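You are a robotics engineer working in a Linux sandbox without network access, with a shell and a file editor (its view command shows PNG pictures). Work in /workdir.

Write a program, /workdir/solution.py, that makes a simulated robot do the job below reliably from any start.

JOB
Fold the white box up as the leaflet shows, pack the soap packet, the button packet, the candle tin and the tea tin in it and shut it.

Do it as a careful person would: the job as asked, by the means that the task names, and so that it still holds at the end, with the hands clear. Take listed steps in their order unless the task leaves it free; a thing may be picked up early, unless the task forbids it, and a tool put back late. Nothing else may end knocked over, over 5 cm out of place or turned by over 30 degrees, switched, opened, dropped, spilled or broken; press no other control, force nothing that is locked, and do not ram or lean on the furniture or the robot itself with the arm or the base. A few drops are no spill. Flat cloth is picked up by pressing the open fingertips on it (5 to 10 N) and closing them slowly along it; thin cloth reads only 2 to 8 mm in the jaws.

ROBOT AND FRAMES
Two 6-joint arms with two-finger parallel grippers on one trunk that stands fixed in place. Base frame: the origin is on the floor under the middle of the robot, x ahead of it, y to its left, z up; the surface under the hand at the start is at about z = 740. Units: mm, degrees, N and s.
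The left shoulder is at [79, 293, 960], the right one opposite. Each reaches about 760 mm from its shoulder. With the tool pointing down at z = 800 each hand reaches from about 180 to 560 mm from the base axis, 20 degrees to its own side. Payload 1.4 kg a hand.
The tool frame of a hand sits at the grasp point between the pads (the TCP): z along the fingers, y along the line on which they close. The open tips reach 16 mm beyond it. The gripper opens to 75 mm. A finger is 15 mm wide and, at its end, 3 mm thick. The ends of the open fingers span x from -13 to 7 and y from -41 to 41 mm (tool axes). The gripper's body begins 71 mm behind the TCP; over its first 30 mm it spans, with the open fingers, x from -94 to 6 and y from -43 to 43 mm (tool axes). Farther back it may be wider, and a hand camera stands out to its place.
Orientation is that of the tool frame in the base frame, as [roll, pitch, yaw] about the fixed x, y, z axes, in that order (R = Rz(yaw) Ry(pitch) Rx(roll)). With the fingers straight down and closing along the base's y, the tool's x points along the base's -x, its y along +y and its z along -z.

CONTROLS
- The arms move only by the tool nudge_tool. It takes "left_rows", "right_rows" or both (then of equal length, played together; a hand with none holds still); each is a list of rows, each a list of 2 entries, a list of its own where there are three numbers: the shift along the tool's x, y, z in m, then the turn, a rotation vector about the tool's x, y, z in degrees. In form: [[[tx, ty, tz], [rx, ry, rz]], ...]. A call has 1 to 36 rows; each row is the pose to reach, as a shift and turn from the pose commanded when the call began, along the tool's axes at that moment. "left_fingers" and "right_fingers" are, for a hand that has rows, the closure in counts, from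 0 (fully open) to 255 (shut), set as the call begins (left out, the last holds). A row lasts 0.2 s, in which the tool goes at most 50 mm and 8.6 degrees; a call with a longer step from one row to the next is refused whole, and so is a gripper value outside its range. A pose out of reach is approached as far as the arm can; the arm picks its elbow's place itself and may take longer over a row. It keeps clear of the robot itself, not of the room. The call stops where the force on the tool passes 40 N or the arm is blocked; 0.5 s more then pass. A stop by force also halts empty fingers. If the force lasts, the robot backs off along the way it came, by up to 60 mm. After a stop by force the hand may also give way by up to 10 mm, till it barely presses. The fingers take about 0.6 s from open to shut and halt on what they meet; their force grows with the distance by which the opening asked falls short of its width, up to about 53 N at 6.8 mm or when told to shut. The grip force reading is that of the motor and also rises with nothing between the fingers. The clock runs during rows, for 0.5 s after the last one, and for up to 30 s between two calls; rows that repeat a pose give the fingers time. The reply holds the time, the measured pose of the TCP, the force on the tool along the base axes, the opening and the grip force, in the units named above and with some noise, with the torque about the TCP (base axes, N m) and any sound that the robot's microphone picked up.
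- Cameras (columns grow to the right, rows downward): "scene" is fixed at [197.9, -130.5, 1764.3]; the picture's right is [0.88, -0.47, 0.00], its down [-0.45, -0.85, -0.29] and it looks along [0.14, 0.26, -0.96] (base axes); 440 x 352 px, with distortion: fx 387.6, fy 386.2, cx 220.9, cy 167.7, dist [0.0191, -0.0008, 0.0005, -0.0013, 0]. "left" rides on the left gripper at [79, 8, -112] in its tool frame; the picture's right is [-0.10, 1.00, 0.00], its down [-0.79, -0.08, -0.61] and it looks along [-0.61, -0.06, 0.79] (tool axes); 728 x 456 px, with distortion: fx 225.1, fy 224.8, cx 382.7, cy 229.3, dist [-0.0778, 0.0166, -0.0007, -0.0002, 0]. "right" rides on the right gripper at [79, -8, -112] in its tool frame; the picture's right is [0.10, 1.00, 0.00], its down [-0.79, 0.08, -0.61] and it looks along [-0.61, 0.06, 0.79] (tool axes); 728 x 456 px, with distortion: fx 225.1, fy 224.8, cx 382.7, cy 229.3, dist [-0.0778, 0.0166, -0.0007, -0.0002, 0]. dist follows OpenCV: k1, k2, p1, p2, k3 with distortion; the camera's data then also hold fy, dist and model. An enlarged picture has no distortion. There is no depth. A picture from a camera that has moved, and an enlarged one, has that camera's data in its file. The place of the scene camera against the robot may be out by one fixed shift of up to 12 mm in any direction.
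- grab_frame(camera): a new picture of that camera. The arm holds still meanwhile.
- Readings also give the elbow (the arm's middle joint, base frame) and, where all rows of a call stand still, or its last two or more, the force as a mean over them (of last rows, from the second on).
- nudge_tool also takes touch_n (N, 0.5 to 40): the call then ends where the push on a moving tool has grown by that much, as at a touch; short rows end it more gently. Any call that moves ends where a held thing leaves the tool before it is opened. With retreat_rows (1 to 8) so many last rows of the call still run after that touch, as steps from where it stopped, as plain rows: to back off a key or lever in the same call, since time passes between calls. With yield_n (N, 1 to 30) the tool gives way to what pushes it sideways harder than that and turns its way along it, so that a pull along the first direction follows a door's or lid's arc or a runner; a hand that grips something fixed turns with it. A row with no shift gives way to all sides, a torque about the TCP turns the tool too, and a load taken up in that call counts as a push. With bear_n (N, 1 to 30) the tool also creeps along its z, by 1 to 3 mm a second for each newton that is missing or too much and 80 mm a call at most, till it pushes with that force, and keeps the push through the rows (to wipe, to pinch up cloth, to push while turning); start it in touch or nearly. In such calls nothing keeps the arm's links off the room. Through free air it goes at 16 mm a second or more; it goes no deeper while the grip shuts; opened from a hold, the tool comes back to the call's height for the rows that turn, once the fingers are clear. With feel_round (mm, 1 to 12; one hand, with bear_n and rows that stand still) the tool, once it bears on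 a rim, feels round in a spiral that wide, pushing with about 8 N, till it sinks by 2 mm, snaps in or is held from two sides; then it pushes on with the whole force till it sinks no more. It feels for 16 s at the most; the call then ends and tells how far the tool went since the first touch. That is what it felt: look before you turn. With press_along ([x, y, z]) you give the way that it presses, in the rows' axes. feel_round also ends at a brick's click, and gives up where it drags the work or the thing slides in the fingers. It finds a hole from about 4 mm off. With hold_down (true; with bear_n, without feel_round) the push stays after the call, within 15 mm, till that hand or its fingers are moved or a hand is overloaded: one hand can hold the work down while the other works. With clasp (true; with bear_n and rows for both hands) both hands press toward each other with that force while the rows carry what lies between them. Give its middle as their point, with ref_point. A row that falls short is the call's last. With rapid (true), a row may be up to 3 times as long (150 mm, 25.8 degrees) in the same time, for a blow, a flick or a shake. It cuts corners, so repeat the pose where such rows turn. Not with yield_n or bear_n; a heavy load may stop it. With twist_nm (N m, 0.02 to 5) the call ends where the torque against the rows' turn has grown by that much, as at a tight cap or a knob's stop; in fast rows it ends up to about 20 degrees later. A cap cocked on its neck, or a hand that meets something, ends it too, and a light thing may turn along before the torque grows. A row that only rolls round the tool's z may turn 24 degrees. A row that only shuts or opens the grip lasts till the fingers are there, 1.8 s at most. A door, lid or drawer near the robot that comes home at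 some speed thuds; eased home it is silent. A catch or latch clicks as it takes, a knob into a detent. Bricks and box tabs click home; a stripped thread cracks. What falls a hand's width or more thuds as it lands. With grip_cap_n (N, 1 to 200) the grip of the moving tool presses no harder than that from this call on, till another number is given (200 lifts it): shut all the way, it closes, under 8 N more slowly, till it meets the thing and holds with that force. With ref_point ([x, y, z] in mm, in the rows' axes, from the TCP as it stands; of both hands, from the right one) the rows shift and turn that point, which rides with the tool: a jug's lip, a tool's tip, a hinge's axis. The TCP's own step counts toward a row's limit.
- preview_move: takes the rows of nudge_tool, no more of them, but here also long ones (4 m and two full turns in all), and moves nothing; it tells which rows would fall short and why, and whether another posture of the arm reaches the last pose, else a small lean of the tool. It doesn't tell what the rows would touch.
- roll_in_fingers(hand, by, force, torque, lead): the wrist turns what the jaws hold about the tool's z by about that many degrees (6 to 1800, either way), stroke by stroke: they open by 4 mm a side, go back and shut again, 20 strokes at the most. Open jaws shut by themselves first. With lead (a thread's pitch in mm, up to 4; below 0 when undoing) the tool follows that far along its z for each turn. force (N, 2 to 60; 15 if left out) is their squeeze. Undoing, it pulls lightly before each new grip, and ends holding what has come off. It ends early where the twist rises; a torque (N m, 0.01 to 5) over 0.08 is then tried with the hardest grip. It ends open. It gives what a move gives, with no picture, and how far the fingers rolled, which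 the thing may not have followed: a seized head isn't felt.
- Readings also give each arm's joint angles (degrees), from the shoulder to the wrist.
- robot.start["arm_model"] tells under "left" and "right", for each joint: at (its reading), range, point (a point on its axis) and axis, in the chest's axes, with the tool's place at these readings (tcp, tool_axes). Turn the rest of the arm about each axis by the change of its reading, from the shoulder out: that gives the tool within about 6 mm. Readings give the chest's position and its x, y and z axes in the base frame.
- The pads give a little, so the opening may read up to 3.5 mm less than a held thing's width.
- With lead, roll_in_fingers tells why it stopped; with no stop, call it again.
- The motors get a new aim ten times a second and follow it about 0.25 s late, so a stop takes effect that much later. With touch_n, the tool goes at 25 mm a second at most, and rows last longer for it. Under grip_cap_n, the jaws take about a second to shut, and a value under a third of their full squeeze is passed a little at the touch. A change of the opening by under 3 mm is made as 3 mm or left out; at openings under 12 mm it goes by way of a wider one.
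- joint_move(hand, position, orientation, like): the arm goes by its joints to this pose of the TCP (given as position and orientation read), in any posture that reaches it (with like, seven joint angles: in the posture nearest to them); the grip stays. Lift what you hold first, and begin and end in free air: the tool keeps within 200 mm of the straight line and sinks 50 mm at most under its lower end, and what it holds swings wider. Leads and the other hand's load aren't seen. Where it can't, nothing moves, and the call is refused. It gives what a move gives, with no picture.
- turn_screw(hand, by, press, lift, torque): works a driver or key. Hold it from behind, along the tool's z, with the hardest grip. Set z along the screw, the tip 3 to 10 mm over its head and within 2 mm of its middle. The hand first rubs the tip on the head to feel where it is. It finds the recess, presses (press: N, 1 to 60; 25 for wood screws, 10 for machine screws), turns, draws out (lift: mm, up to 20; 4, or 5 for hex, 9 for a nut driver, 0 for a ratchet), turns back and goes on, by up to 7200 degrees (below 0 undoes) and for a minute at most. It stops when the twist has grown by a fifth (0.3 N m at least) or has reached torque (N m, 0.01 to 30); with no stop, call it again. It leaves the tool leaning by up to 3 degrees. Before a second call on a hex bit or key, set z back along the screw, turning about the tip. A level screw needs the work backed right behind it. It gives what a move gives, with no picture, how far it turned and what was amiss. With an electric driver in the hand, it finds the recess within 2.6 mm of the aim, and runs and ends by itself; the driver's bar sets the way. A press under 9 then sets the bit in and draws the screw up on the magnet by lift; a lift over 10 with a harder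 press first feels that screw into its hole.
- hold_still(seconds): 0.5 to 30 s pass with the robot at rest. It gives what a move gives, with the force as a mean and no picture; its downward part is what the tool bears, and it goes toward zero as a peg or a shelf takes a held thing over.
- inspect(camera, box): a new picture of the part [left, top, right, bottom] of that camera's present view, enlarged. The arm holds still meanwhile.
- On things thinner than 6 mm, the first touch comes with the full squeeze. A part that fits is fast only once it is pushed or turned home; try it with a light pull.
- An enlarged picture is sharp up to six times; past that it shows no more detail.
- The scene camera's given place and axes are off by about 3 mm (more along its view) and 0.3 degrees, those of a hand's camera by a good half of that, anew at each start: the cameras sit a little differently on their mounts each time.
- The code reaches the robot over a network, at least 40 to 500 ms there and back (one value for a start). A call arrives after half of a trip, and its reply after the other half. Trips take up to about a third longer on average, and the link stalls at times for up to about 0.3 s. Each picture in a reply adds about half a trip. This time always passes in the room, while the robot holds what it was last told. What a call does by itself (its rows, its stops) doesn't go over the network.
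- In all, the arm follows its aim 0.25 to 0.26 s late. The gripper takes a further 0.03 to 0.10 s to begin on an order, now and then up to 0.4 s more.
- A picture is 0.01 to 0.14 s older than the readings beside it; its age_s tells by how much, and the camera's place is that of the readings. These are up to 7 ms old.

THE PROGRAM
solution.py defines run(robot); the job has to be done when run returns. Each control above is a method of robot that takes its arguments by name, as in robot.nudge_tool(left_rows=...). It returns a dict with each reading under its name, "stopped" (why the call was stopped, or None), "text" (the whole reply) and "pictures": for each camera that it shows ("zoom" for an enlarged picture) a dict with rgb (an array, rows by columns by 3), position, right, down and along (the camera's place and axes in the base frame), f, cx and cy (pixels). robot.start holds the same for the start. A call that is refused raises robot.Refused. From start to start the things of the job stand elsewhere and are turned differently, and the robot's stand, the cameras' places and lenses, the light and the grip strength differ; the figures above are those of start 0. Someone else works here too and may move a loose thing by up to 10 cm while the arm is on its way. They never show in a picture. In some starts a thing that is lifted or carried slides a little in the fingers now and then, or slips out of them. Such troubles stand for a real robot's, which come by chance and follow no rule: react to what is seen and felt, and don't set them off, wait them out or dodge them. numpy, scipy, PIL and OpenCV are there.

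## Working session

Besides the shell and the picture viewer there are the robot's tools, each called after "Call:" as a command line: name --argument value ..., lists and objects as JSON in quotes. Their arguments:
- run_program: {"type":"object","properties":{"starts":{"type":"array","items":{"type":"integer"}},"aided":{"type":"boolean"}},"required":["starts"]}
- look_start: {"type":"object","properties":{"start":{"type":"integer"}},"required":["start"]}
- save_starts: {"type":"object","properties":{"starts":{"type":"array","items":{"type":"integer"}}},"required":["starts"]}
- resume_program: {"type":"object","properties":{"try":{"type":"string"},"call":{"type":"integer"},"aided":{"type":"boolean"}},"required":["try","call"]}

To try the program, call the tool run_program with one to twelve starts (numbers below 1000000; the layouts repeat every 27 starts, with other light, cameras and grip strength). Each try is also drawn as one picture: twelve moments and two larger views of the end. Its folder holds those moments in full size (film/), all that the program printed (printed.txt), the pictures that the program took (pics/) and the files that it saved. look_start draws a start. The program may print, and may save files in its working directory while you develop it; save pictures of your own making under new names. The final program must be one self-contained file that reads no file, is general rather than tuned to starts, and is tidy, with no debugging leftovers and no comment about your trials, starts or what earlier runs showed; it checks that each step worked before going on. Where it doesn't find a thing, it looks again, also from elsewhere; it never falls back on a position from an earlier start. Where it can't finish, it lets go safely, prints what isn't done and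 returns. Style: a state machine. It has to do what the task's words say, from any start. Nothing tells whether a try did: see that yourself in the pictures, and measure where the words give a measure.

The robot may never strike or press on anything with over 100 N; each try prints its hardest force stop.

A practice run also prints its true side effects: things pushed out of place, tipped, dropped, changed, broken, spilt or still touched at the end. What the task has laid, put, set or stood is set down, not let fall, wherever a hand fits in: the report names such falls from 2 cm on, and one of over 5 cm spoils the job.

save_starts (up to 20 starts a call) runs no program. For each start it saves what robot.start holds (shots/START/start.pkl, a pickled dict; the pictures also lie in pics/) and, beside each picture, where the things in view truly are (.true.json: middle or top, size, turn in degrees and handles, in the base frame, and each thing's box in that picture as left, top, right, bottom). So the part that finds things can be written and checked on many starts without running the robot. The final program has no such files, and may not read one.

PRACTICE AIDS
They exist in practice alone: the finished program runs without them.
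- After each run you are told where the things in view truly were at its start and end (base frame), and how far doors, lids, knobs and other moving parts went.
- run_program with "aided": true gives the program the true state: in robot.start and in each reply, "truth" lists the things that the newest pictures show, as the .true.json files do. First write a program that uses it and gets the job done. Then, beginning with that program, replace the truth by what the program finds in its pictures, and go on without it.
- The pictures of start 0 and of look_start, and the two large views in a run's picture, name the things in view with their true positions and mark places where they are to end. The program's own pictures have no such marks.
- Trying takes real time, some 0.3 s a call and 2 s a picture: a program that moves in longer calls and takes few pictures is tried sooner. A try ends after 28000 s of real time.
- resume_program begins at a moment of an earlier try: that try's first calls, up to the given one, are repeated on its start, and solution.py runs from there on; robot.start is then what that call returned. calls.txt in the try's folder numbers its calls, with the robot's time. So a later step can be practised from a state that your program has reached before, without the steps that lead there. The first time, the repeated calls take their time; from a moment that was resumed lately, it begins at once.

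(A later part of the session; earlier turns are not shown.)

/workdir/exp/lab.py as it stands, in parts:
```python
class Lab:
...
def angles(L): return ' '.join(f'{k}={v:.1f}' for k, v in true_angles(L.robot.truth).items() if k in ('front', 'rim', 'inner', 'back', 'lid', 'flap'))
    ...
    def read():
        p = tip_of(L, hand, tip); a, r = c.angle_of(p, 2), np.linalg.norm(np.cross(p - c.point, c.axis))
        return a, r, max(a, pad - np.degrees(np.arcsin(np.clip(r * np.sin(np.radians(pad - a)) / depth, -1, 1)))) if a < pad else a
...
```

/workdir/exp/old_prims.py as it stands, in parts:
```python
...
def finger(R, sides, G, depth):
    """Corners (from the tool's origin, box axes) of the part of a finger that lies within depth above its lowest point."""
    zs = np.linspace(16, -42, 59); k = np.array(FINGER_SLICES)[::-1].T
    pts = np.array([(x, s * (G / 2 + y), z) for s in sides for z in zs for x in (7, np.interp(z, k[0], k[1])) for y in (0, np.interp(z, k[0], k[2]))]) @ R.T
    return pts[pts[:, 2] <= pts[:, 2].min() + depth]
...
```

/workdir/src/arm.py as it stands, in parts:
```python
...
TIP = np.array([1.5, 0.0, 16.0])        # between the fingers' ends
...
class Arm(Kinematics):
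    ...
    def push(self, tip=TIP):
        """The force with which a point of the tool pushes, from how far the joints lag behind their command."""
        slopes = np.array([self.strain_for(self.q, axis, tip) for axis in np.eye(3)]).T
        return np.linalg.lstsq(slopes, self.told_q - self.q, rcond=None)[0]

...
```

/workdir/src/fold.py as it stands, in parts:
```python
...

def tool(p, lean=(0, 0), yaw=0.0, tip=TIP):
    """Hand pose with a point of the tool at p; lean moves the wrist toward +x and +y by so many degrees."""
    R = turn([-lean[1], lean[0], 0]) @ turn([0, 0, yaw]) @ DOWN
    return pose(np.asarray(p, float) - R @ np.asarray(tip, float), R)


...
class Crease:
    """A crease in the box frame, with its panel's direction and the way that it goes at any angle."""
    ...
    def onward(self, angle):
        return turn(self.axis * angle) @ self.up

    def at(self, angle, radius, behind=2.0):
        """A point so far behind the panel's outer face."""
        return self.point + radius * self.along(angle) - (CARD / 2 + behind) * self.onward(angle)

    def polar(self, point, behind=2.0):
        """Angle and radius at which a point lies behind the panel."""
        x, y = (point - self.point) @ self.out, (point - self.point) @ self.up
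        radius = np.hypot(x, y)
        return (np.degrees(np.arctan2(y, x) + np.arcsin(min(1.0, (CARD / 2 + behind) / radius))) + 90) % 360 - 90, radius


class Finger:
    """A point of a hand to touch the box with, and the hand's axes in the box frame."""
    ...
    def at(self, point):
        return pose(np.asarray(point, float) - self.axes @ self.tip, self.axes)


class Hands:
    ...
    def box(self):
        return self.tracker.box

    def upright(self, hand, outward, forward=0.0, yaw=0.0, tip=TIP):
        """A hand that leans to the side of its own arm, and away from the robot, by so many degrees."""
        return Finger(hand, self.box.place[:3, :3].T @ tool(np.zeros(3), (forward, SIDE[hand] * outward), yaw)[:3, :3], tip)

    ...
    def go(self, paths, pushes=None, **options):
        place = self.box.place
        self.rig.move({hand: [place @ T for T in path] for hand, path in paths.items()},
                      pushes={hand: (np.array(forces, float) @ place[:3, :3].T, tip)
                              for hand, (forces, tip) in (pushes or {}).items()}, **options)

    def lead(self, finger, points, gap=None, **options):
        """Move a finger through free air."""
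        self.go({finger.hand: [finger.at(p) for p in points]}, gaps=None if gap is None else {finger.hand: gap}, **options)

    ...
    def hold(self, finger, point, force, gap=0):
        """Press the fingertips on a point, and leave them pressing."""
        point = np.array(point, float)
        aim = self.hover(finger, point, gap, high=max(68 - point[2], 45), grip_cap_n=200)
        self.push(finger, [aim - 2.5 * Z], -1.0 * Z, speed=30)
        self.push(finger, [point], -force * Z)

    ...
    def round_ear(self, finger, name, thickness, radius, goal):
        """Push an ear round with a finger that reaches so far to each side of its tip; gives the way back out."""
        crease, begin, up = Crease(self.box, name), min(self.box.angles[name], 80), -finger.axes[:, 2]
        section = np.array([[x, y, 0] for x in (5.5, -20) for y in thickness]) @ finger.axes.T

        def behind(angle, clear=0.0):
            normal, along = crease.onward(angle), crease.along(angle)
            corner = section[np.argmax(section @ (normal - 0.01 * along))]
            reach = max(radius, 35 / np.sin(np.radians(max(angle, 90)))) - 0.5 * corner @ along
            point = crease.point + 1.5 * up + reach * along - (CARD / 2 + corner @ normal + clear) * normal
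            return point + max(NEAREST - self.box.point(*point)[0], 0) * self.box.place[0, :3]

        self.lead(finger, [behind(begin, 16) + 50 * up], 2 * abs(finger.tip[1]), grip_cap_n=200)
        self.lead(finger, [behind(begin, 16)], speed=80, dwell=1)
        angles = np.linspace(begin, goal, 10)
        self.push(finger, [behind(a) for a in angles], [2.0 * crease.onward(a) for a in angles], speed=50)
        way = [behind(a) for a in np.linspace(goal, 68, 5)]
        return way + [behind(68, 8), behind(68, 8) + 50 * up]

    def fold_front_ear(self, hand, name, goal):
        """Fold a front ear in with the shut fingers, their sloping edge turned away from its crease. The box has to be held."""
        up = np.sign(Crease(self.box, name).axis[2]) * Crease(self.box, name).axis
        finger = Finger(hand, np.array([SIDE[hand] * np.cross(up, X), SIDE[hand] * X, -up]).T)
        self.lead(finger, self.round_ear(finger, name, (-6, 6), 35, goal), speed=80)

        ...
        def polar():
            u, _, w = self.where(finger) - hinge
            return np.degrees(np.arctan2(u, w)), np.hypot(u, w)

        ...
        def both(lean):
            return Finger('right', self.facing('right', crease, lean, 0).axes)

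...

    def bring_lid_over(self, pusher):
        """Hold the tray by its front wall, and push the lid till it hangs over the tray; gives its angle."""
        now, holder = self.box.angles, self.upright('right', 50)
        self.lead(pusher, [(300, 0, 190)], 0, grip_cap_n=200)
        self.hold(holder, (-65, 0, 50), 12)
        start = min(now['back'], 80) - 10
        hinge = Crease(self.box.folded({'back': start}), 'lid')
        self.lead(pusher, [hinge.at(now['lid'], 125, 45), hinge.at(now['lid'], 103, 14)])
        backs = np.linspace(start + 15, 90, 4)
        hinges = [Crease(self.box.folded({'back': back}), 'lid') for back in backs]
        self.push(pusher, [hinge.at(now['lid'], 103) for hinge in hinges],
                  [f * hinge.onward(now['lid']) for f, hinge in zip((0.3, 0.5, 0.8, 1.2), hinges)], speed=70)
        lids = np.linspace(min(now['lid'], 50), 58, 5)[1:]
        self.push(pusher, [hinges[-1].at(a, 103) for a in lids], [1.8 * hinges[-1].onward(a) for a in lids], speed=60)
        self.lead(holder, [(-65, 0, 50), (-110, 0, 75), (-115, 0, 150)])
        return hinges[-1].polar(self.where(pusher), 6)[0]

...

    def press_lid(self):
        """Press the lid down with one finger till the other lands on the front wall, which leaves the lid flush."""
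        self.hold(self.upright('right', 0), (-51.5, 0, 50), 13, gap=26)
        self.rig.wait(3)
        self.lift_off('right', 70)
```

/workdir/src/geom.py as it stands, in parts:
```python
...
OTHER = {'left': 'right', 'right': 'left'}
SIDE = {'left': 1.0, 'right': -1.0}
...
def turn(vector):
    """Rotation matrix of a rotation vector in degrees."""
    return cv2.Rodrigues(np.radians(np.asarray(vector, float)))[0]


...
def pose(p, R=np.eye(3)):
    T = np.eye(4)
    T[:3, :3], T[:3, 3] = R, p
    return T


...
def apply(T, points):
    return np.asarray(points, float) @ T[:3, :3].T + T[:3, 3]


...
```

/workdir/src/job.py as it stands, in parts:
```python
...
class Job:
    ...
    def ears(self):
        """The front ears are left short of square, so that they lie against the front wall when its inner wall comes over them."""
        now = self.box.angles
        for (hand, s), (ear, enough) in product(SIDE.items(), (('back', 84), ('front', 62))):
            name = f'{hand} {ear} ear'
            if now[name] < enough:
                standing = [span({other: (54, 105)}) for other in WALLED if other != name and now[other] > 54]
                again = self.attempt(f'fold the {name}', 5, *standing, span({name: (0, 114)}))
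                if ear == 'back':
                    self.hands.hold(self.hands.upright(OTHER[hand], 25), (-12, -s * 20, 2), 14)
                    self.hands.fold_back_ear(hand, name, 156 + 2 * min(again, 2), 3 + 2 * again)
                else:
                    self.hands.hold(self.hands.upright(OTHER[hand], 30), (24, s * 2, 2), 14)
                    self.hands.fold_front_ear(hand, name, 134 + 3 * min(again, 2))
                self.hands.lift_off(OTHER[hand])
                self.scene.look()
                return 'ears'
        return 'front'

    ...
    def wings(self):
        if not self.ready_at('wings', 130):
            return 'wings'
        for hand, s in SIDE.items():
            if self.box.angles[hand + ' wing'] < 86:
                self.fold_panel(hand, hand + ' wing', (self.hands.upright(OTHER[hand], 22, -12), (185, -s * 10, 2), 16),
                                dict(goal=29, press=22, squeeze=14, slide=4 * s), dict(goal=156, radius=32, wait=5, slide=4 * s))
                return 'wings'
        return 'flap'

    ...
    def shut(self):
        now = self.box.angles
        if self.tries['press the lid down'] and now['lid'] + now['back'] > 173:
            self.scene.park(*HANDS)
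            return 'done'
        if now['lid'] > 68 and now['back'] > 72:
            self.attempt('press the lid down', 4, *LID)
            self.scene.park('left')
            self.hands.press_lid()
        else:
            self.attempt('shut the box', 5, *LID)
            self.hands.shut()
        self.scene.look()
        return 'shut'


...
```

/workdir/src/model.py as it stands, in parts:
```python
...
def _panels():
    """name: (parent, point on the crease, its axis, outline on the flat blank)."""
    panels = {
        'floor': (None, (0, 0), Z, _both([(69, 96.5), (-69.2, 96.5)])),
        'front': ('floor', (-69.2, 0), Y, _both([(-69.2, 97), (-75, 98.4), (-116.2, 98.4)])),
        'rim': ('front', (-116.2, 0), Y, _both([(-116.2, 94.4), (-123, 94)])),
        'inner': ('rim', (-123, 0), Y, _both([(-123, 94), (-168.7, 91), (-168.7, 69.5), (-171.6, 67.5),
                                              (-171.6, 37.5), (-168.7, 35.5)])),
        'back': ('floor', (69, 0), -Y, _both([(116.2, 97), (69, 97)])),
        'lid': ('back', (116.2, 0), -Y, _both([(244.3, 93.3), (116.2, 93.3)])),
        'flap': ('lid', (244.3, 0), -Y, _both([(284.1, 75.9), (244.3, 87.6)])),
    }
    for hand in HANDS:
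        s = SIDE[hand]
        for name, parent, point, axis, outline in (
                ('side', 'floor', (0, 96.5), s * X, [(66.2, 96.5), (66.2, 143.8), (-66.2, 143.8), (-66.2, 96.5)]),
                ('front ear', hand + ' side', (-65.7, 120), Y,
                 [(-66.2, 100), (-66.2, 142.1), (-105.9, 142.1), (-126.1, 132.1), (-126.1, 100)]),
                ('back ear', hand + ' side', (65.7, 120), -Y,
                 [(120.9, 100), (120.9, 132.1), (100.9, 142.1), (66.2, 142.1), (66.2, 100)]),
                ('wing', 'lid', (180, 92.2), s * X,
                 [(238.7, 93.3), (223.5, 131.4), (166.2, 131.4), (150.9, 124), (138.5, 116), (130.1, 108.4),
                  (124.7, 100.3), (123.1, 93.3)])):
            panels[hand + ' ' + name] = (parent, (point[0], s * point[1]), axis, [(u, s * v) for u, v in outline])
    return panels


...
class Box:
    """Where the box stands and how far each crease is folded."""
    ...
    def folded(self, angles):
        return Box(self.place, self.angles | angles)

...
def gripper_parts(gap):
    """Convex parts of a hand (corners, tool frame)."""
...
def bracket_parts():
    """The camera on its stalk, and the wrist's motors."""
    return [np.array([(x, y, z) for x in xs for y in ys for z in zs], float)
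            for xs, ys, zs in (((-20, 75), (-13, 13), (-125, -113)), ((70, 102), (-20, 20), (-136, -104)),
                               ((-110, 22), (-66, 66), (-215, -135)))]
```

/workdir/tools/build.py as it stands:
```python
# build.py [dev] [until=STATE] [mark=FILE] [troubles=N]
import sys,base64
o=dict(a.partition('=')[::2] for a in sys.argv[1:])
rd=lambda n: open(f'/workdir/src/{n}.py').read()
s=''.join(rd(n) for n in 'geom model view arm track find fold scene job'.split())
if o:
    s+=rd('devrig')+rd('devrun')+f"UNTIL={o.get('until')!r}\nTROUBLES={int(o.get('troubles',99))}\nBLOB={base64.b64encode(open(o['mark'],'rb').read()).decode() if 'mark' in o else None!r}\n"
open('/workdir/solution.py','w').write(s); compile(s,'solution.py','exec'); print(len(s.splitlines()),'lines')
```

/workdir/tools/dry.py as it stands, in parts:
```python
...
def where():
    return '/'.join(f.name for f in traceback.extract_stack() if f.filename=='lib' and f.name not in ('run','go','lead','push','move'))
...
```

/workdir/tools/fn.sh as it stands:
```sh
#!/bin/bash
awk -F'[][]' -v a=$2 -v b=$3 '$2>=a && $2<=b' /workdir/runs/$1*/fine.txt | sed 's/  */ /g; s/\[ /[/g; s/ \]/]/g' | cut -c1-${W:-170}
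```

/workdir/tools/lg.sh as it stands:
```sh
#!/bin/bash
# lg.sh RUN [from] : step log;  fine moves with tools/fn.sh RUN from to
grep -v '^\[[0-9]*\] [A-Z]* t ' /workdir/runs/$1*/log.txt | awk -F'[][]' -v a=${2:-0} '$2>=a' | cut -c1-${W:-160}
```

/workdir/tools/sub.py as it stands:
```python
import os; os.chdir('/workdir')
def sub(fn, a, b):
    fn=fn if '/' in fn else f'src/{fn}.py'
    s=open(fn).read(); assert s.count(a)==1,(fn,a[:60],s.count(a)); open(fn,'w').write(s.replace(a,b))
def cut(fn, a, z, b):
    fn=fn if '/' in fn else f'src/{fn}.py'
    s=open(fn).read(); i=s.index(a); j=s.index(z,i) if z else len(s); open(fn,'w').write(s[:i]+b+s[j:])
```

```bash
cd /workdir; python3 - <<'E'
exec(open('tools/sub.py').read())
cut('fold','    def bring_lid_over(','    def press_lid(','''    def bring_lid_over(self, pusher, radius):
        """Hold the tray by its front wall, and push the lid, so far from its crease, till it hangs over the tray."""
        now, holder = self.box.angles, self.upright('right', 50)
        self.lead(pusher, [(300, 0, 190)], 0, grip_cap_n=200)
        self.hold(holder, (-65, 0, 50), 12)
        start = min(now['back'], 80) - 10
        hinge = Crease(self.box.folded({'back': start}), 'lid')
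        self.lead(pusher, [hinge.at(now['lid'], radius + 22, 45), hinge.at(now['lid'], radius, 14)])
        hinges = [Crease(self.box.folded({'back': back}), 'lid') for back in np.linspace(start + 15, 90, 4)]
        lids = np.linspace(min(now['lid'], 50), 58, 5)[1:]
        if radius > 50:
            rising = [f * hinge.onward(now['lid']) for f, hinge in zip((0.3, 0.5, 0.8, 1.2), hinges)]
            bending = [1.8 * hinges[-1].onward(a) for a in lids]
        else:
            rising, bending = [(-1, 0, 0), (-2, 0, -0.5), (-2.6, 0, -1.5), (-2.8, 0, -3)], ROOT_PUSH
        self.push(pusher, [hinge.at(now['lid'], radius) for hinge in hinges], rising, speed=70)
        self.push(pusher, [hinges[-1].at(a, radius) for a in lids], bending, speed=60)
        self.lead(holder, [(-65, 0, 50), (-110, 0, 75), (-115, 0, 150)])

    def shut(self):
        """Bring the lid over, tuck its flap behind the front wall with the pad of one finger, and press it down with the other.

        The left hand keeps the back wall upright: from behind, or by the lid's root once the lid's crease has gone limp."""
        v, back, flap, limp = -40 * Y, self.upright('left', 55), self.box.angles['flap'], self.box.angles['lid'] > 28
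        hinge, stop = Crease(self.box.folded({'back': 90}), 'lid'), np.array([72.5, 0, 36]) + v
        self.bring_lid_over(back, 18 if limp else 103)
        lid = 60 if limp else hinge.polar(self.where(back), 6)[0]

        def fingers(lean, gap):
            return (self.upright('right', lean, tip=[1.5, side * gap / 2, 15.5]) for side in (-1, 1))

        def on_flap(lid, flap, behind=0.0):
            return Crease(self.box.folded({'back': 90, 'lid': lid}), 'flap').at(flap, 28, behind) + v

        def tuck(point, force, tip, lid, **options):
            backing = (hinge.at(lid, 18), ROOT_PUSH) if limp else (stop, 0 * X)
            self.go({'right': [lower.at(point)], 'left': [back.at(backing[0])]}, speed=30, dwell=1, **options,
                    pushes={'right': (force, tip), 'left': (backing[1] - force[0] * X, TIP)})

        lower, upper = fingers(10, 66)
        self.lead(lower, [on_flap(lid, flap, 25) - 10 * X, on_flap(lid, flap, 12)], 66)
        self.lead(lower, [on_flap(lid + 4, flap + 6)], speed=30, dwell=1)
        if not limp:
            self.lead(back, [hinge.at(lid, 103, 25), (110, 0, 100), stop + 16 * X])
            self.lead(back, [stop], speed=30, dwell=1)
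        for lid, flap, more in ((63, 76, 0.5), (66, 88, 0.5), (67, 98, 0.5), (67, 106, 0.5), (69, 108, 0), (73, 106, 0)):
            force = np.clip(self.force(lower), -5, 5) * [1, 0, 1] + more * X
            tuck(on_flap(lid, flap), force, lower.tip, lid - 3)
        # The flap's end slides down the pad into the tray while the other finger comes down on the lid. Then the pad lets it go.
        for lean, gap, u, w, inward, more, lid in ((10, 66, -53, 53, 1.1, 1.2, 72), (5, 66, -54, 52, 1.1, 1.2, 78),
                                                   (2, 75, -65, 52, 0.2, 0, 86), (0, 75, -65, 49, 0, 2, 90)):
            lower, upper = fingers(lean, gap)
            down = np.clip(more - self.force(upper)[2], 3, 12)
            tuck(np.array([u, 0, w]) + v, np.array([inward * force[0], 0, -down]), upper.tip, lid, gaps={'right': gap})
        tuck(np.array([-65, 0, 56]) + v, 0 * X, TIP, 90)
        self.go({'right': [lower.at(np.array([-68, 0, 130]) + v)], 'left': [back.at(self.where(back) + [60, 0, 45])]}, speed=80)

''')
sub('fold','''def tool(p, lean''','''ROOT_PUSH = np.array([-2.2, 0, -4.5])       # on the lid's root: holds the back wall upright and does not slide the tray


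def tool(p, lean''')
sub('job',"if self.box.angles[hand + ' wing'] < 86:","if self.box.angles[hand + ' wing'] < 87:")
sub('job',"dict(goal=156, radius=32, wait=5, slide=4 * s)","dict(goal=159, radius=32, wait=6, slide=4 * s)")
E
sed -n 95,213p src/arm.py; grep -n NEAREST src/*.py; cat tools/dry.py | head -70
```

```text
            if room < 7 or self.clearance(q) < 5 or self.motors_for(pose(0.025 * (goal[:3, 3] - self.points[1])) @ goal, q)[1] < 0:
                return False
        return True

    def played(self, rows):
        """The arm has been told these motor angles."""
        for q, self.strain in rows:
            self.slack = np.clip(self.slack - 0.3 * (q + self.strain - self.told_q), -self.BACKLASH, self.BACKLASH)
            self.told_q = q + self.strain
        self.told = self.chain(self.told_q)[0]


class Rig:
    """Both arms. Paths are true poses of the hands in the base frame."""

    def __init__(self, robot):
        self.robot = robot
        self.arms = {hand: Arm(robot.start, hand) for hand in HANDS}
        self.heard = ''

    def call(self, control, **arguments):
        try:
            reply = getattr(self.robot, control)(**arguments)
        except self.robot.Refused as refusal:
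            raise Failure(f'{control} was refused: {refusal}')
        self.heard += reply.get('heard') or ''
        if control not in ('preview_move', 'grab_frame'):
            for arm in self.arms.values():
                arm.take(reply)
        return reply

    def plan(self, paths, speed, spin, pushes):
        """Motor angles and strain for each row along the paths, which are played side by side, leg for leg."""
        legs = max(len(path) for path in paths.values())
        paths = {hand: [self.arms[hand].aim] + path + path[-1:] * (legs - len(path)) for hand, path in paths.items()}
        strains = {}
        for hand, path in paths.items():
            arm, (forces, tip) = self.arms[hand], pushes.get(hand, (np.zeros(3), TIP))
            q, strains[hand] = arm.told_q - arm.strain, [arm.strain]
            for goal, force in zip(path[1:], np.broadcast_to(forces, (legs, 3))):
                q = arm.motors_for(goal, q)[0] if force.any() else q
                strains[hand].append(arm.strain_for(q, force, tip))
        clock = [0.0]
        for leg in range(legs):
            time = 0.01
            for hand, path in paths.items():
                d, more = difference(path[leg + 1], path[leg]), np.abs(strains[hand][leg + 1] - strains[hand][leg]).max()
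                time = max(time, np.linalg.norm(d[:3]) / speed + more / 25.0, np.linalg.norm(d[3:]) / spin + more / 10.0)
            clock.append(clock[-1] + time / 0.2)
            if clock[-1] - clock[-2] > 0.7:
                clock[-1] = np.ceil(clock[-1])
        rows = {hand: [(self.arms[hand].told_q - self.arms[hand].strain, None)] for hand in paths}
        for t in np.minimum(np.arange(1, np.ceil(clock[-1]) + 1), clock[-1]):
            leg = min(np.searchsorted(clock, t) - 1, legs - 1)
            part = (t - clock[leg]) / (clock[leg + 1] - clock[leg])
            for hand, path in paths.items():
                goal = blend(path[leg], path[leg + 1], part)
                q, room = self.arms[hand].motors_for(goal, rows[hand][-1][0])
                if room < 1.5:
                    raise Failure(f'the {hand} hand cannot reach {goal[:3, 3].round()}')
                rows[hand].append((q, (1 - part) * strains[hand][leg] + part * strains[hand][leg + 1]))
        return {hand: qs[1:] for hand, qs in rows.items()}

    def move(self, paths, speed=150.0, spin=38.0, gaps=None, dwell=0, pushes=None, **options):
        """Move the hands through their poses, at so many mm and degrees a second.

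        gaps: the openings (mm) to set at the beginning. dwell: rows to stand still at the end.
        pushes: for a hand, the force to push with (or one for each pose) and the point of the tool that pushes.
        """
        paths = {hand: path if isinstance(path, list) else [path] for hand, path in paths.items()}
        for hand, gap in (gaps or {}).items():
            paths.setdefault(hand, [self.arms[hand].aim])
            options[hand + '_fingers'] = int(round(np.clip(255 * (1 - gap / 75), 0, 255)))
        rows = {hand: qs + qs[-1:] * dwell for hand, qs in self.plan(paths, speed, spin, pushes or {}).items()}
        for begin in range(0, len(next(iter(rows.values()))), 36):
            part = {}
            for hand, qs in rows.items():
                arm = self.arms[hand]
                steps = [inverse(arm.told) @ arm.chain(q + strain)[0] for q, strain in qs[begin:begin + 36]]
                part[hand + '_rows'] = [[(T[:3, 3] / 1000).tolist(), turn_of(T).tolist()] for T in steps]
            preview = self.call('preview_move', **part)['text']
            if 'fall short' in preview:
                raise Failure(preview)
            stopped = self.call('nudge_tool', **part, **options)['stopped']
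            if stopped:
                for arm in self.arms.values():
                    arm.played([(arm.q, np.zeros(6))])
                raise Failure(stopped)
            for hand, qs in rows.items():
                self.arms[hand].played(qs[begin:begin + 36])

    def grip(self, hand, gap, force=200.0):
        """Set the fingers of a hand that stands free, and give the opening that they come to."""
        self.move({}, gaps={hand: gap}, dwell=3 if force > 15 else 7, grip_cap_n=force)
        return self.jaws(hand) if gap == 0 else self.arms[hand].gap

    def jaws(self, hand):
        """Wait till the fingers of a hand have come to rest, and give their opening."""
        arm = self.arms[hand]
        for _ in range(6):
            before = arm.gap
            self.wait(0.5)
            if abs(arm.gap - before) < 0.7:
                break
        return arm.gap

    def wait(self, seconds):
        self.call('hold_still', seconds=float(seconds))

    def picture(self, hand):
        return self.call('grab_frame', camera=hand)['pictures'][hand]

    def settle(self):
        """After a stop the commanded poses are only roughly known: command, in free air, those that are read."""
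        for hand, arm in self.arms.items():
            T, q = arm.reading, arm.q
            angles = Rotation.from_matrix(T[:3, :3]).as_euler('xyz', degrees=True)
            self.call('joint_move', hand=hand, position=T[:3, 3].tolist(), orientation=angles.tolist(), like=arm.joint_angles)
            arm.played([(q, np.zeros(6))])
src/arm.py:6:NEAREST = 186.0                         # the least x at which the fingers keep clear of the robot's body
src/fold.py:254:            return point + max(NEAREST - self.box.point(*point)[0], 0) * self.box.place[0, :3]
# dry run without physics: reach, clearance, hand to hand distance.   dry.py start:E ...
exec(open('/workdir/tools/dev.py').read())
import warnings,traceback; warnings.simplefilter('ignore')
from scipy.spatial.distance import cdist
W={}
def where():
    return '/'.join(f.name for f in traceback.extract_stack() if f.filename=='lib' and f.name not in ('run','go','lead','push','move'))
def cloud(a,q):
    T,pts,_=a.chain(q); P=[]
    for part in gripper_parts(a.gap)+bracket_parts():
        t=np.linspace(0,1,3)[:,None,None,None]; P.append((part[:,None]*t+part[None]*(1-t)).reshape(-1,3)[::3])
    return apply(T,np.concatenate(P)),pts
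def fmove(self,paths,speed=150.,spin=38.,gaps=None,dwell=0,pushes=None,**o):
    paths={h:p if isinstance(p,list) else [p] for h,p in paths.items()}
    for h,g in (gaps or {}).items(): paths.setdefault(h,[self.arms[h].aim]); self.arms[h].gap=max(g,3) if g!=52 else 68
    plan=self.plan(paths,speed,spin,pushes or {}); w=where(); self.rows=getattr(self,'rows',0)+len(next(iter(plan.values())))+dwell+3
    for k in range(0,len(next(iter(plan.values()))),3):
        Q={h:plan[h][-1-k][0] if h in plan else a.q for h,a in self.arms.items()}
        (A,ja),(B,jb)=[cloud(self.arms[h],Q[h]) for h in HANDS]
        d=min(cdist(A,B).min(),cdist(ja[3:5],jb[3:5]).min()-90)
        if d<18: W[w,'hands']=min(W.get((w,'hands'),99),d)
        low=min(A[:,2].min(),B[:,2].min())-TABLE
        if low<-9: W[w,'low']=min(W.get((w,'low'),99),low)
    for h,qs in plan.items():
        a=self.arms[h]; c=min(a.clearance(q+st) for q,st in qs); room=min(min((q+st-a.low).min(),(a.high-q-st).min()) for q,st in qs)
        prev=a.told
        for q,st in qs:
            T=a.chain(q+st)[0]; d=difference(T,prev); prev=T
            if np.linalg.norm(d[:3])>49 or np.linalg.norm(d[3:])>8.5: W[w,'step']=np.linalg.norm(d[3:])
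        if c<0: W[w,h+' body']=min(W.get((w,h+' body'),99),c)
        if room<4: W[w,h+' room']=min(W.get((w,h+' room'),99),room)
        a.played(qs); a.q=qs[-1][0]; a.slack*=0
Rig.move=fmove; Rig.wait=lambda *a:None; Rig.settle=lambda s:None; Rig.picture=lambda s,h:None
def grip(s,h,gap,force=200):
    s.arms[h].gap=gap if gap else 3 if force>20 else 41; return s.arms[h].gap
Rig.grip=grip; Rig.jaws=lambda s,h:s.arms[h].gap
Tracker.follow=lambda *a:1.0; Thing.shows_within=lambda s,*a:99*s.packed
def after(name,f):
    g=getattr(Hands,name)
    def h(s,*a,**k):
        try: g(s,*a,**k)
        except Failure as e:
            W[name,str(e)]=0
        s.tracker.box=s.box.folded(f(s,*a))
    setattr(Hands,name,h)
after('pry',lambda s,h,n:{n:6}); after('fold',lambda s,h,n:{n:57 if n=='flap' else 95 if 'wing' in n else 80}); after('fold_back_ear',lambda s,h,n,*a:{n:88}); after('fold_front_ear',lambda s,h,n,*a:{n:70})
after('raise_front',lambda s:{'front':48,'rim':36}); after('roll_inner_wall',lambda s:TRAY); after('raise_lid',lambda s:{'back':37}); after('shut',lambda s:{'back':80,'lid':75}); after('press_lid',lambda s:SHUT)
after('press_rim',lambda s,*a:setattr(s.rig,'heard','click click') or {})
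class R: pass
for arg in sys.argv[1:]:
    s,E=map(int,arg.split(':')); W.clear()
    r=R(); r.start=st=pickle.load(open(f'shots/{s}/start.pkl','rb')); job=Job(r); sc=job.scene
    T={t['name']:t for c in ('scene','left','right') for t in json.load(open(f'shots/{s}/pics/000_{c}.true.json'))['things']}
    V=sc.views; sc.tints=sc.tracker.tints={v.hand:table_tint(v) for v in V}; sc.tracker.box=true_box(T.values())
    for t in sc.things: t.place,t.yaw=np.r_[T[t.name]['centre'][:2],740.],T[t.name]['yaw']
    sc.table=Table(V,sc.tints,sc.box,sc.things); E0=sc.table.front; sc.table.front,sc.table.back=E,E+495; sc.table.seen[:]=True; sc.table.taken&=MAP[...,1]<-300
    sc.tracker.view=lambda h,p:V[0]; sc.notice=lambda v:sc.things
    moves=[]; put=job.porter.put; job.porter.put=lambda f:(moves.append(f"{job.porter.load[1].name[:4]}{job.porter.load[1].place[:2].round().astype(int)}>{f[:2,3].round().astype(int)}") if not (job.state=='pack' and abs(f[1,3])<150) else 0,put(f))
    job.state='sides'; job.back_off=lambda:None
    try:
        while job.state!='done': job.state=getattr(job,job.state)()
    except Failure as e: print('FAIL',job.state,e,'/'.join(f.name for f in traceback.extract_tb(e.__traceback__)))
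    print(arg,'E0',E0,f'{job.rig.rows/5:.0f}s',len(moves),[v for k,v in job.tries.items() if k.startswith('bring')])
    for k,v in W.items(): print('    ',*k,round(v))
```

```bash
cd /workdir; sed -n 1,14p src/arm.py; grep -n -A12 "def clearance" src/arm.py; python3 tools/dry.py 5:100 12:230 2>&1 | tail -20
```

```text
# ---------------------------------------------------------------- the arms

TIP = np.array([1.5, 0.0, 16.0])        # between the fingers' ends
NEAREST = 186.0                         # the least x at which the fingers keep clear of the robot's body


class Failure(Exception):
    """Something went wrong that another try may mend."""


class Exhausted(Failure):
    """Something was tried as often as makes sense."""
84:    def clearance(self, q):
85-        """How far (mm) the hand and the wrist stay off the robot's own body."""
86-        T, points, _ = self.chain(q)
87-        parts = [(apply(T, [79, 0, -112]), 42), (apply(T, [-94, 0, -70]), 50), (T[:3, 3], 30), (points[4], 68), (points[3], 85)]
88-        return min(np.hypot(max(p[0] - 150, 0), max(p[2] - 840, 0)) - size for p, size in parts)
89-
90-    def reaches(self, path):
91-        """Whether the hand gets to each of these poses with room to spare."""
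92-        q = self.home
93-        for goal in path:
94-            q, room = self.motors_for(goal, q)
95-            if room < 7 or self.clearance(q) < 5 or self.motors_for(pose(0.025 * (goal[:3, 3] - self.points[1])) @ goal, q)[1] < 0:
96-                return False
5:100 E0 82.0 739s 3 [1, 1, 1, 1]
     ears/fold_front_ear/round_ear left body -1
     ears/fold_front_ear/round_ear hands 12
     ears/fold_front_ear hands 12
     ears/fold_front_ear/round_ear right body -1
     shut/shut hands 4
12:230 E0 217.0 761s 4 [1, 1, 1, 1]
     ears/fold_front_ear/round_ear hands 12
     ears/fold_front_ear hands 12
     shut/shut hands 4
```

```bash
cd /workdir; python3 - <<'E'
exec(open('tools/sub.py').read())
sub('fold',"""        crease, begin, up = Crease(self.box, name), min(self.box.angles[name], 80), -finger.axes[:, 2]
        section = np.array([[x, y, 0] for x in (5.5, -20) for y in thickness]) @ finger.axes.T
""","""        crease, begin = Crease(self.box, name), min(self.box.angles[name], 80)
        up, arm = np.sign(crease.axis[2]) * crease.axis, self.arms[finger.hand]
        section = np.array([[x, y, -15] for x in (5.5, -20) for y in thickness]) @ finger.axes.T
        nearest = NEAREST + (arm.place - arm.reading)[0, 3]
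""")
sub('fold',"max(NEAREST - self.box","max(nearest - self.box")
sub('fold',"finger = Finger(hand, np.array([SIDE[hand] * np.cross(up, X), SIDE[hand] * X, -up]).T)","finger = Finger(hand, turn(10 * Y) @ np.array([SIDE[hand] * np.cross(up, X), SIDE[hand] * X, -up]).T)")
sub('job',"self.hands.upright(OTHER[hand], 30), (24, s * 2, 2), 14)","self.hands.upright(OTHER[hand], 30, yaw=20 * s), (24, s * 2, 2), 14)")
sub('arm',"NEAREST = 186.0                         # the least x at which the fingers keep clear of the robot's body","NEAREST = 190.0                         # the least x, as it is read, at which the fingers keep clear of the robot's body")
E
grep -n "ear'" src/model.py | head; python3 tools/dry.py 5:100 9:90 12:230 2>&1 | tail -20
```

```text
29:                ('front ear', hand + ' side', (-65.7, 120), Y,
31:                ('back ear', hand + ' side', (65.7, 120), -Y,
5:100 E0 82.0 739s 3 [1, 1, 1, 1]
     ears/fold_front_ear/round_ear hands 4
     ears/fold_front_ear hands 10
     shut/shut hands 4
9:90 E0 122.0 725s 2 [1, 1, 1, 1]
     ears/hold right body -4
     ears/fold_front_ear/round_ear hands 4
     ears/fold_front_ear hands 4
     ears/hold left body -4
     ears/lift_off hands 11
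     shut/shut hands 4
12:230 E0 217.0 760s 4 [1, 1, 1, 1]
     ears/fold_front_ear/round_ear hands 4
     ears/fold_front_ear hands 4
     shut/shut hands 4
```

```bash
cd /workdir; cat > /tmp/t.py <<'E'
exec(open('/workdir/tools/dev.py').read())
from scipy.spatial.distance import cdist
def cloud(T,gap):
    P=[];L=[]
    for i,part in enumerate(gripper_parts(gap)+bracket_parts()):
        t=np.linspace(0,1,5)[:,None,None,None]; p=(part[:,None]*t+part[None]*(1-t)).reshape(-1,3); P.append(p); L+=[i]*len(p)
    return apply(T,np.concatenate(P)),L
for i,p in enumerate(gripper_parts(0)+bracket_parts()): print(i,p.min(0),p.max(0))
s=1
box=Box(pose([300,0,740.]),both('side',80)); c=Crease(box,'left front ear'); up=np.sign(c.axis[2])*c.axis; print(c.point,up)
for fl in (0,10):
  f=Finger('left',turn(fl*Y)@np.array([np.cross(up,X),X,-up]).T)
  for out,fw,yaw,u,v in [(30,0,0,24,2),(30,0,-20,24,2),(30,0,20,24,2),(38,0,0,24,10),(30,10,0,24,2),(30,0,0,24,-15),(30,0,0,35,-10)]:
    H,LH=cloud(tool((u,v,2),(fw,-out),yaw),0); best=(99,)
    for a in (60,90,110,140):
        r=max(35,35/np.sin(np.radians(max(a,90))))
        A,LA=cloud(f.at(c.at(a,r,6)),0); D=cdist(A,H); i,j=np.unravel_index(D.argmin(),D.shape); best=min(best,(D.min().round(),a,LA[i],LH[j],A[i].round()))
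    low=H[(H[:,1]<-90)&(H[:,1]>-112),2].min()
    print(fl,out,fw,yaw,u,v,best,'over side',low.round())
E
python3 /tmp/t.py
```

```text
0 [-27.   0.  -8.] [ 7.  8. 16.]
1 [-47.   0. -30.] [ 7. 20. -8.]
2 [-63.   0. -42.] [  7.  28. -30.]
3 [-94.   0. -55.] [  7.  28. -42.]
4 [-94.   0. -70.] [  7.  28. -55.]
5 [-27.  -8.  -8.] [ 7. -0. 16.]
6 [-47. -20. -30.] [ 7. -0. -8.]
7 [-63. -28. -42.] [  7.  -0. -30.]
8 [-94. -28. -55.] [  7.  -0. -42.]
9 [-94. -28. -70.] [  7.  -0. -55.]
10 [-94. -46. -90.] [  8.  46. -60.]
11 [ -82.  -31. -150.] [-14.  31. -90.]
12 [ -20.  -13. -125.] [  75.   13. -113.]
13 [  70.  -20. -136.] [ 102.   20. -104.]
14 [-110.  -66. -215.] [  22.   66. -135.]
[-65.7 100.6  24.5] [0.  0.2 1. ]
0 30 0 0 24 2 (np.float64(11.0), 140, 10, 10, array([ 17., -20., 123.])) over side 71.0
0 30 0 -20 24 2 (np.float64(3.0), 90, 4, 13, array([-66., -13., 132.])) over side 30.0
0 30 0 20 24 2 (np.float64(3.0), 140, 3, 10, array([ -1., -14., 114.])) over side 71.0
0 38 0 0 24 10 (np.float64(9.0), 140, 10, 10, array([ 17., -20., 123.])) over side 57.0
0 30 10 0 24 2 (np.float64(14.0), 140, 14, 14, array([ 37., -23., 200.])) over side 70.0
0 30 0 0 24 -15 (np.float64(10.0), 140, 10, 10, array([ 17., -20., 123.])) over side 45.0
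0 30 0 0 35 -10 (np.float64(13.0), 140, 10, 10, array([ 17., -20., 123.])) over side 51.0
10 30 0 0 24 2 (np.float64(6.0), 140, 3, 10, array([11.,  0., 99.])) over side 71.0
10 30 0 -20 24 2 (np.float64(1.0), 140, 9, 13, array([-40., -20., 129.])) over side 30.0
10 30 0 20 24 2 (np.float64(2.0), 110, 10, 10, array([  1., -17., 113.])) over side 71.0
10 38 0 0 24 10 (np.float64(4.0), 140, 4, 10, array([ 14., -21., 116.])) over side 57.0
10 30 10 0 24 2 (np.float64(7.0), 110, 14, 14, array([ 34., -20., 185.])) over side 70.0
10 30 0 0 24 -15 (np.float64(5.0), 140, 3, 10, array([ 14., -21., 112.])) over side 45.0
10 30 0 0 35 -10 (np.float64(5.0), 140, 10, 10, array([ 32., -20., 114.])) over side 51.0
```

```bash
cd /workdir; python3 - <<'E'
exec(open('tools/sub.py').read())
cut('fold','''        up = np.sign(Crease(self.box, name).axis[2])''','''        self.lead(finger, self.round_ear(finger, name, (-6''','''        s = SIDE[hand]
        finger = Finger(hand, turn([-24 * s, 10, 0]) @ np.array([s * Y, s * X, -Z]).T)
''')
sub('job',"self.hands.upright(OTHER[hand], 30, yaw=20 * s), (24, s * 2, 2), 14)","self.hands.upright(OTHER[hand], 30), (26, -s * 2, 2), 14)")
sub('fold',"section = np.array([[x, y, -15] for x in (5.5, -20) for y in thickness]) @ finger.axes.T","section = np.array([[x, y, z] for x, z in ((5.5, 0), (5.5, -15), (-20, -15)) for y in thickness]) @ finger.axes.T")
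E
sed -n 20,40p src/model.py; python3 tools/dry.py 5:100 9:90 12:230 2>&1 | tail -20
```

```text
                                              (-171.6, 37.5), (-168.7, 35.5)])),
        'back': ('floor', (69, 0), -Y, _both([(116.2, 97), (69, 97)])),
        'lid': ('back', (116.2, 0), -Y, _both([(244.3, 93.3), (116.2, 93.3)])),
        'flap': ('lid', (244.3, 0), -Y, _both([(284.1, 75.9), (244.3, 87.6)])),
    }
    for hand in HANDS:
        s = SIDE[hand]
        for name, parent, point, axis, outline in (
                ('side', 'floor', (0, 96.5), s * X, [(66.2, 96.5), (66.2, 143.8), (-66.2, 143.8), (-66.2, 96.5)]),
                ('front ear', hand + ' side', (-65.7, 120), Y,
                 [(-66.2, 100), (-66.2, 142.1), (-105.9, 142.1), (-126.1, 132.1), (-126.1, 100)]),
                ('back ear', hand + ' side', (65.7, 120), -Y,
                 [(120.9, 100), (120.9, 132.1), (100.9, 142.1), (66.2, 142.1), (66.2, 100)]),
                ('wing', 'lid', (180, 92.2), s * X,
                 [(238.7, 93.3), (223.5, 131.4), (166.2, 131.4), (150.9, 124), (138.5, 116), (130.1, 108.4),
                  (124.7, 100.3), (123.1, 93.3)])):
            panels[hand + ' ' + name] = (parent, (point[0], s * point[1]), axis, [(u, s * v) for u, v in outline])
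    return panels


PANELS = _panels()
5:100 E0 82.0 739s 3 [1, 1, 1, 1]
     shut/shut hands 4
9:90 E0 122.0 725s 2 [1, 1, 1, 1]
     ears/hold right body -4
     ears/hold left body -4
     shut/shut hands 4
12:230 E0 217.0 759s 4 [1, 1, 1, 1]
     shut/shut hands 4
```

```bash
cd /workdir; python3 - <<'E'
exec(open('tools/sub.py').read())
sub('job',"self.hands.upright(OTHER[hand], 25), (-12, -s * 20, 2), 14)","self.hands.upright(OTHER[hand], 25, 6), (-10, -s * 20, 2), 14)")
E
sed -i 's/if c<0: W/if c<12: W/' tools/dry.py; python3 tools/dry.py 9:95 2>&1 | tail -20; python3 tools/build.py dev mark=runs/062_start39/mark_1175.pkl
```

```text
9:95 E0 122.0 725s 2 [1, 1, 1, 1]
     sides/fold_panel/pry/bear left body 9
     sides/fold_panel/hold right body 10
     sides/fold_panel/pry/bear right body 9
     sides/fold_panel/hold left body 10
     pack/pack_one/put left body 9
     shut/shut hands 4
2075 lines
```

Call:
resume_program --try "062_start39" --call 1175 --aided true

```text
start 39: the program ran to its end; ended at 1163 s after 69 calls; force stops 0; side effects: none; picture: runs/063_start39/film.png
truly, at the start (base frame, mm): white box middle [409.0, 58.0, 741.0], turned -81.0 degrees; soap packet middle [463.0, 287.0, 749.0], turned 23.0 degrees; white box inside top [410.0, 58.0, 743.0], turned -81.0 degrees; button packet middle [571.0, -102.0, 749.0], turned -170.0 degrees; candle tin middle [335.0, 251.0, 750.0], turned -169.0 degrees; tea tin middle [451.0, -159.0, 750.0], turned 64.0 degrees; white box right front ear middle [334.0, -76.0, 741.0], turned to -0.0 degrees (shut 90.0, open 0.0); white box left front ear middle [296.0, 161.0, 741.0], turned to -0.0 degrees (shut 90.0, open 0.0); white box left side middle [390.0, 176.0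, 741.0], turned to 0.0 degrees (shut 90.0, open 0.0); white box right side middle [428.0, -61.0, 741.0], turned to 0.0 degrees (shut 90.0, open 0.0); white box left back ear middle [481.0, 191.0, 741.0], turned to 0.0 degrees (shut 90.0, open 0.0); white box wall top middle [290.0, 39.0, 741.0], turned to -0.0 degrees (shut 90.0, open 0.0); white box front wall middle [317.0, 43.0, 741.0], turned to -0.0 degrees (shut 90.0, open 0.0); white box inner wall middle [264.0, 35.0, 741.0], turned to -0.0 degrees (shut 90.0, open 0.0); white box right back ear middle [519.0, -46.0, 741.0], turned to 0.0 degrees (shut 90.0, open 0.0); white box back wall middle [500.0, 73.0, 741.0], turned to -0.0 degrees (shut 90.0, open 0.0)
truly, at the end (base frame, mm): white box inside top [334.0, -62.0, 743.0], turned -1.0 degrees; white box wall top middle [333.0, -130.0, 789.0], turned to 86.1 degrees (shut 90.0, open 0.0); white box front wall middle [333.0, -133.0, 765.0], turned to 89.4 degrees (shut 90.0, open 0.0); white box inner wall middle [333.0, -126.0, 766.0], turned to 93.0 degrees (shut 90.0, open 0.0); white box lid flap middle [333.0, -121.0, 770.0], turned to 86.9 degrees (shut 90.0, open 0.0); white box left front ear middle [265.0, -129.0, 765.0], turned to 89.6 degrees (shut 90.0, open 0.0); white box lid middle [334.0, -57.0, 789.0], turned to 92.6 degrees (shut 90.0, open 0.0); orange t-shirt middle [481.0, -481.0, 766.0], its own corners (two of the hem, then the upper outer ends) [[501.0, -481.0, 741.0], [445.0, -443.0, 741.0], [410.0, -419.0, 745.0], [572.0, -519.0, 741.0]], the middle of its top edge [432.0, -377.0, 741.0], 24% lying open; white box right side middle [430.0, -65.0, 765.0], turned to 89.2 degrees (shut 90.0, open 0.0); white box left lid wing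 middle [241.0, -58.0, 771.0], turned to 88.2 degrees (shut 90.0, open 0.0); white box left side middle [237.0, -63.0, 765.0], turned to 89.2 degrees (shut 90.0, open 0.0); white box back wall middle [334.0, 6.0, 765.0], turned to 87.3 degrees (shut 90.0, open 0.0); white box left back ear middle [264.0, 3.0, 765.0], turned to 89.4 degrees (shut 90.0, open 0.0)
truly, parts that move: white box right front ear turns from 90 (shut) to 0 (open) degrees: -0 at the start, -0 to 127.8 on the way, 89.6 at the end; white box left front ear turns from 90 (shut) to 0 (open) degrees: -0 at the start, -0.1 to 120.9 on the way, 89.6 at the end; white box left side turns from 90 (shut) to 0 (open) degrees: 0 at the start, 0 to 134.2 on the way, 89.2 at the end; white box right side turns from 90 (shut) to 0 (open) degrees: 0 at the start, 0 to 132.2 on the way, 89.2 at the end; white box left back ear turns from 90 (shut) to 0 (open) degrees: 0 at the start, -0.1 to 159.1 on the way, 89.4 at the end; white box wall top turns from 90 (shut) to 0 (open) degrees: -0 at the start, -0 to 97.5 on the way, 86.1 at the end; white box front wall turns from 90 (shut) to 0 (open) degrees: -0 at the start, -0 to 96.8 on the way, 89.4 at the end; white box inner wall turns from 90 (shut) to 0 (open) degrees: -0 at the start, -0 to 109.7 on the way, 93 at the end
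The box is folded, packed and shut.
```

```bash
cd /workdir; tools/lg.sh 063_start39 1170 | cut -c1-150; tools/fn.sh 063_start39 1193 1226 | cut -c1-135;  python3 tools/build.py dev mark=runs/062_start39/mark_1227.pkl
```

```text
[1191]     bring_lid_over   (334,-61,90) back=91 flap=54 front=89 inner=93 LFE=90 LW=88 lid=55 RFE=90 RW=87 rim=86
[1223]   shut   (334,-64,89) back=87 flap=88 lid=92 RBE=89 RS=89
[1227]     look 0.73 (326,-65,89) err(-8,-1,-0) rim=90/86 back=87/87 lid=86/92 flap=66/88 LBE=94/89
[1238]   press_lid   (334,-64,89) LS=89
[1242]     look 0.78 (326,-64,89) err(-8,-0,-0) rim=90/86 back=87/87 lid=87/93 flap=65/87 LBE=94/89
[1193] go (334, -61, 90) | r [-42.5 -38.4 119.6] F [0.1 -0.1 -0.6] g66 
[1195] go (334, -61, 90) lid=57 flap=68 | r [-38.3 -40.4 101.] F [0.7 -0. -2.6] g66 
[1197] go (334, -61, 90) | l [89. -40.3 39.3] F [-1.2 -0.3 -0.7] g0 
[1199] go (334, -61, 90) | l [73.5 -41.3 38.1] F [-0.8 -0.1 -0.7] g0 
[1201] go (334, -61, 90) flap=78 back=90 lid=59 | r [-66.3 -40.9 86.9] F [0.9 0. -2.8] g66 | l [72.6 -40.6 38.4] F [-1.1 -0.1 -0.6] g0 
[1203] go (334, -61, 90) flap=87 lid=62 | r [-63.7 -41.3 76.1] F [1.7 0. -3.] g66 | l [72.5 -40.4 38.5] F [-2. -0.3 -0.6] g0 
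[1205] go (334, -61, 90) flap=96 lid=64 | r [-58.2 -41.2 70.4] F [2.2 0.1 -2.3] g66 | l [72.1 -40.8 38.3] F [-2.2 -0. -0.4] g0 
[1207] go (334, -61, 90) flap=102 | r [-54.7 -41.4 70.] F [2.6 0.2 -1.7] g66 | l [71.8 -40.6 38.] F [-2.2 0.1 -0.2] g0 
[1209] go (334, -61, 90) lid=64 | r [-54.8 -41.2 67.2] F [2.8 0.1 -2.1] g66 | l [71.9 -40.5 38.1] F [-2.2 0.1 -0.2] g0 
[1211] go (334, -61, 90) flap=104 | r [-53.3 -41. 65.1] F [3.2 -0.2 -5.6] g66 | l [71.8 -40.5 37.9] F [-2.3 0.1 -0.2] g0 
[1213] go (334, -61, 90) back=88 flap=100 lid=78 | r [9.7 -40.1 63.1] F [3.2 0.2 -5.4] g66 | l [72.3 -39.4 37.1] F [-3.3 -0.4 -0.2] g0 
[1215] go (334, -61, 90) lid=87 flap=92 | r [8.6 -40.3 53.3] F [2.6 0.4 -4.8] g66 | l [72.5 -39.5 36.9] F [-3.2 -0.3 -0.2] g0 
[1217] go (334, -63, 90) RBE=89 back=87 lid=88 flap=90 | r [14.1 -39.4 52.3] F [-1. -0.2 -3.3] g75 | l [70.9 -40.4 37.2] F [-0.4 0. -0.
[1219] go (334, -63, 90) lid=92 flap=88 | r [12.4 -39.9 48.2] F [-0.8 -0.1 -4.7] g75 | l [71.2 -40.7 37.2] F [0. 0.1 -0.1] g0 
[1221] go (334, -64, 89) | r [-26.5 -37.9 52.2] F [-0.8 -0.2 1.7] g75 | l [70.9 -40.6 37.2] F [0.1 0.1 -0.] g0 
[1223] go (334, -64, 89) | r [-29.4 -36. 124.5] F [-0.7 -0.4 2.3] g75 | l [130. -40. 77.3] F [1.9 0.3 1.1] g0 
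2075 lines
```

Call:
resume_program --try "062_start39" --call 1227 --aided true

```text
start 39: the program ran to its end; ended at 1202 s after 65 calls; force stops 0; side effects: none; picture: runs/064_start39/film.png
truly, at the start (base frame, mm): white box middle [409.0, 58.0, 741.0], turned -81.0 degrees; soap packet middle [463.0, 287.0, 749.0], turned 23.0 degrees; white box inside top [410.0, 58.0, 743.0], turned -81.0 degrees; button packet middle [571.0, -102.0, 749.0], turned -170.0 degrees; candle tin middle [335.0, 251.0, 750.0], turned -169.0 degrees; tea tin middle [451.0, -159.0, 750.0], turned 64.0 degrees; white box right front ear middle [334.0, -76.0, 741.0], turned to -0.0 degrees (shut 90.0, open 0.0); white box left front ear middle [296.0, 161.0, 741.0], turned to -0.0 degrees (shut 90.0, open 0.0); white box left side middle [390.0, 176.0, 741.0], turned to 0.0 degrees (shut 90.0, open 0.0); white box right side middle [428.0, -61.0, 741.0], turned to 0.0 degrees (shut 90.0, open 0.0); white box left back ear middle [481.0, 191.0, 741.0], turned to 0.0 degrees (shut 90.0, open 0.0); white box wall top middle [290.0, 39.0, 741.0], turned to -0.0 degrees (shut 90.0, open 0.0); white box front wall middle [317.0, 43.0, 741.0], turned to -0.0 degrees (shut 90.0, open 0.0); white box inner wall middle [264.0, 35.0, 741.0], turned to -0.0 degrees (shut 90.0, open 0.0); white box right back ear middle [519.0, -46.0, 741.0], turned to 0.0 degrees (shut 90.0, open 0.0); white box back wall middle [500.0, 73.0, 741.0], turned to -0.0 degrees (shut 90.0, open 0.0)
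truly, at the end (base frame, mm): white box inside top [335.0, -58.0, 743.0], turned 1.0 degrees; white box wall top middle [336.0, -125.0, 789.0], turned to 86.1 degrees (shut 90.0, open 0.0); white box front wall middle [336.0, -129.0, 765.0], turned to 89.4 degrees (shut 90.0, open 0.0); white box inner wall middle [336.0, -122.0, 766.0], turned to 93.0 degrees (shut 90.0, open 0.0); white box lid flap middle [336.0, -117.0, 770.0], turned to 87.0 degrees (shut 90.0, open 0.0); white box left front ear middle [268.0, -127.0, 765.0], turned to 89.6 degrees (shut 90.0, open 0.0); white box lid middle [334.0, -52.0, 789.0], turned to 92.6 degrees (shut 90.0, open 0.0); orange t-shirt middle [481.0, -481.0, 766.0], its own corners (two of the hem, then the upper outer ends) [[501.0, -481.0, 741.0], [445.0, -443.0, 741.0], [410.0, -419.0, 745.0], [572.0, -519.0, 741.0]], the middle of its top edge [432.0, -377.0, 741.0], 24% lying open; white box left lid wing middle [242.0, -57.0, 771.0], turned to 88.2 degrees (shut 90.0, open 0.0); white box left side middle [238.0, -61.0, 765.0], turned to 89.2 degrees (shut 90.0, open 0.0); white box right side middle [431.0, -58.0, 765.0], turned to 89.2 degrees (shut 90.0, open 0.0); white box back wall middle [333.0, 11.0, 765.0], turned to 87.3 degrees (shut 90.0, open 0.0); white box left back ear middle [263.0, 5.0, 765.0], turned to 89.4 degrees (shut 90.0, open 0.0)
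truly, parts that move: white box right front ear turns from 90 (shut) to 0 (open) degrees: -0 at the start, -0 to -0 on the way, -0 at the end; white box left front ear turns from 90 (shut) to 0 (open) degrees: -0 at the start, -0 to 89.6 on the way, 89.6 at the end; white box left side turns from 90 (shut) to 0 (open) degrees: 0 at the start, 0 to 89.2 on the way, 89.2 at the end; white box right side turns from 90 (shut) to 0 (open) degrees: 0 at the start, 0 to 89.2 on the way, 89.2 at the end; white box left back ear turns from 90 (shut) to 0 (open) degrees: 0 at the start, 0 to 91.6 on the way, 89.4 at the end; white box wall top turns from 90 (shut) to 0 (open) degrees: -0 at the start, -0 to 86.1 on the way, 86.1 at the end; white box front wall turns from 90 (shut) to 0 (open) degrees: -0 at the start, -0 to 89.4 on the way, 89.4 at the end; white box inner wall turns from 90 (shut) to 0 (open) degrees: -0 at the start, -0 to 93 on the way, 93 at the end
The box is folded, packed and shut.
```

```bash
cd /workdir; python3 - <<'E'
exec(open('tools/sub.py').read())
sub('job',"""        if self.tries['press the lid down'] and now['lid'] + now['back'] > 173:""","""        presses = self.tries['press the lid down']
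        if presses and now['lid'] + now['back'] > 175 - 2 * presses:""")
E
python3 tools/build.py dev
```

```text
2076 lines
```

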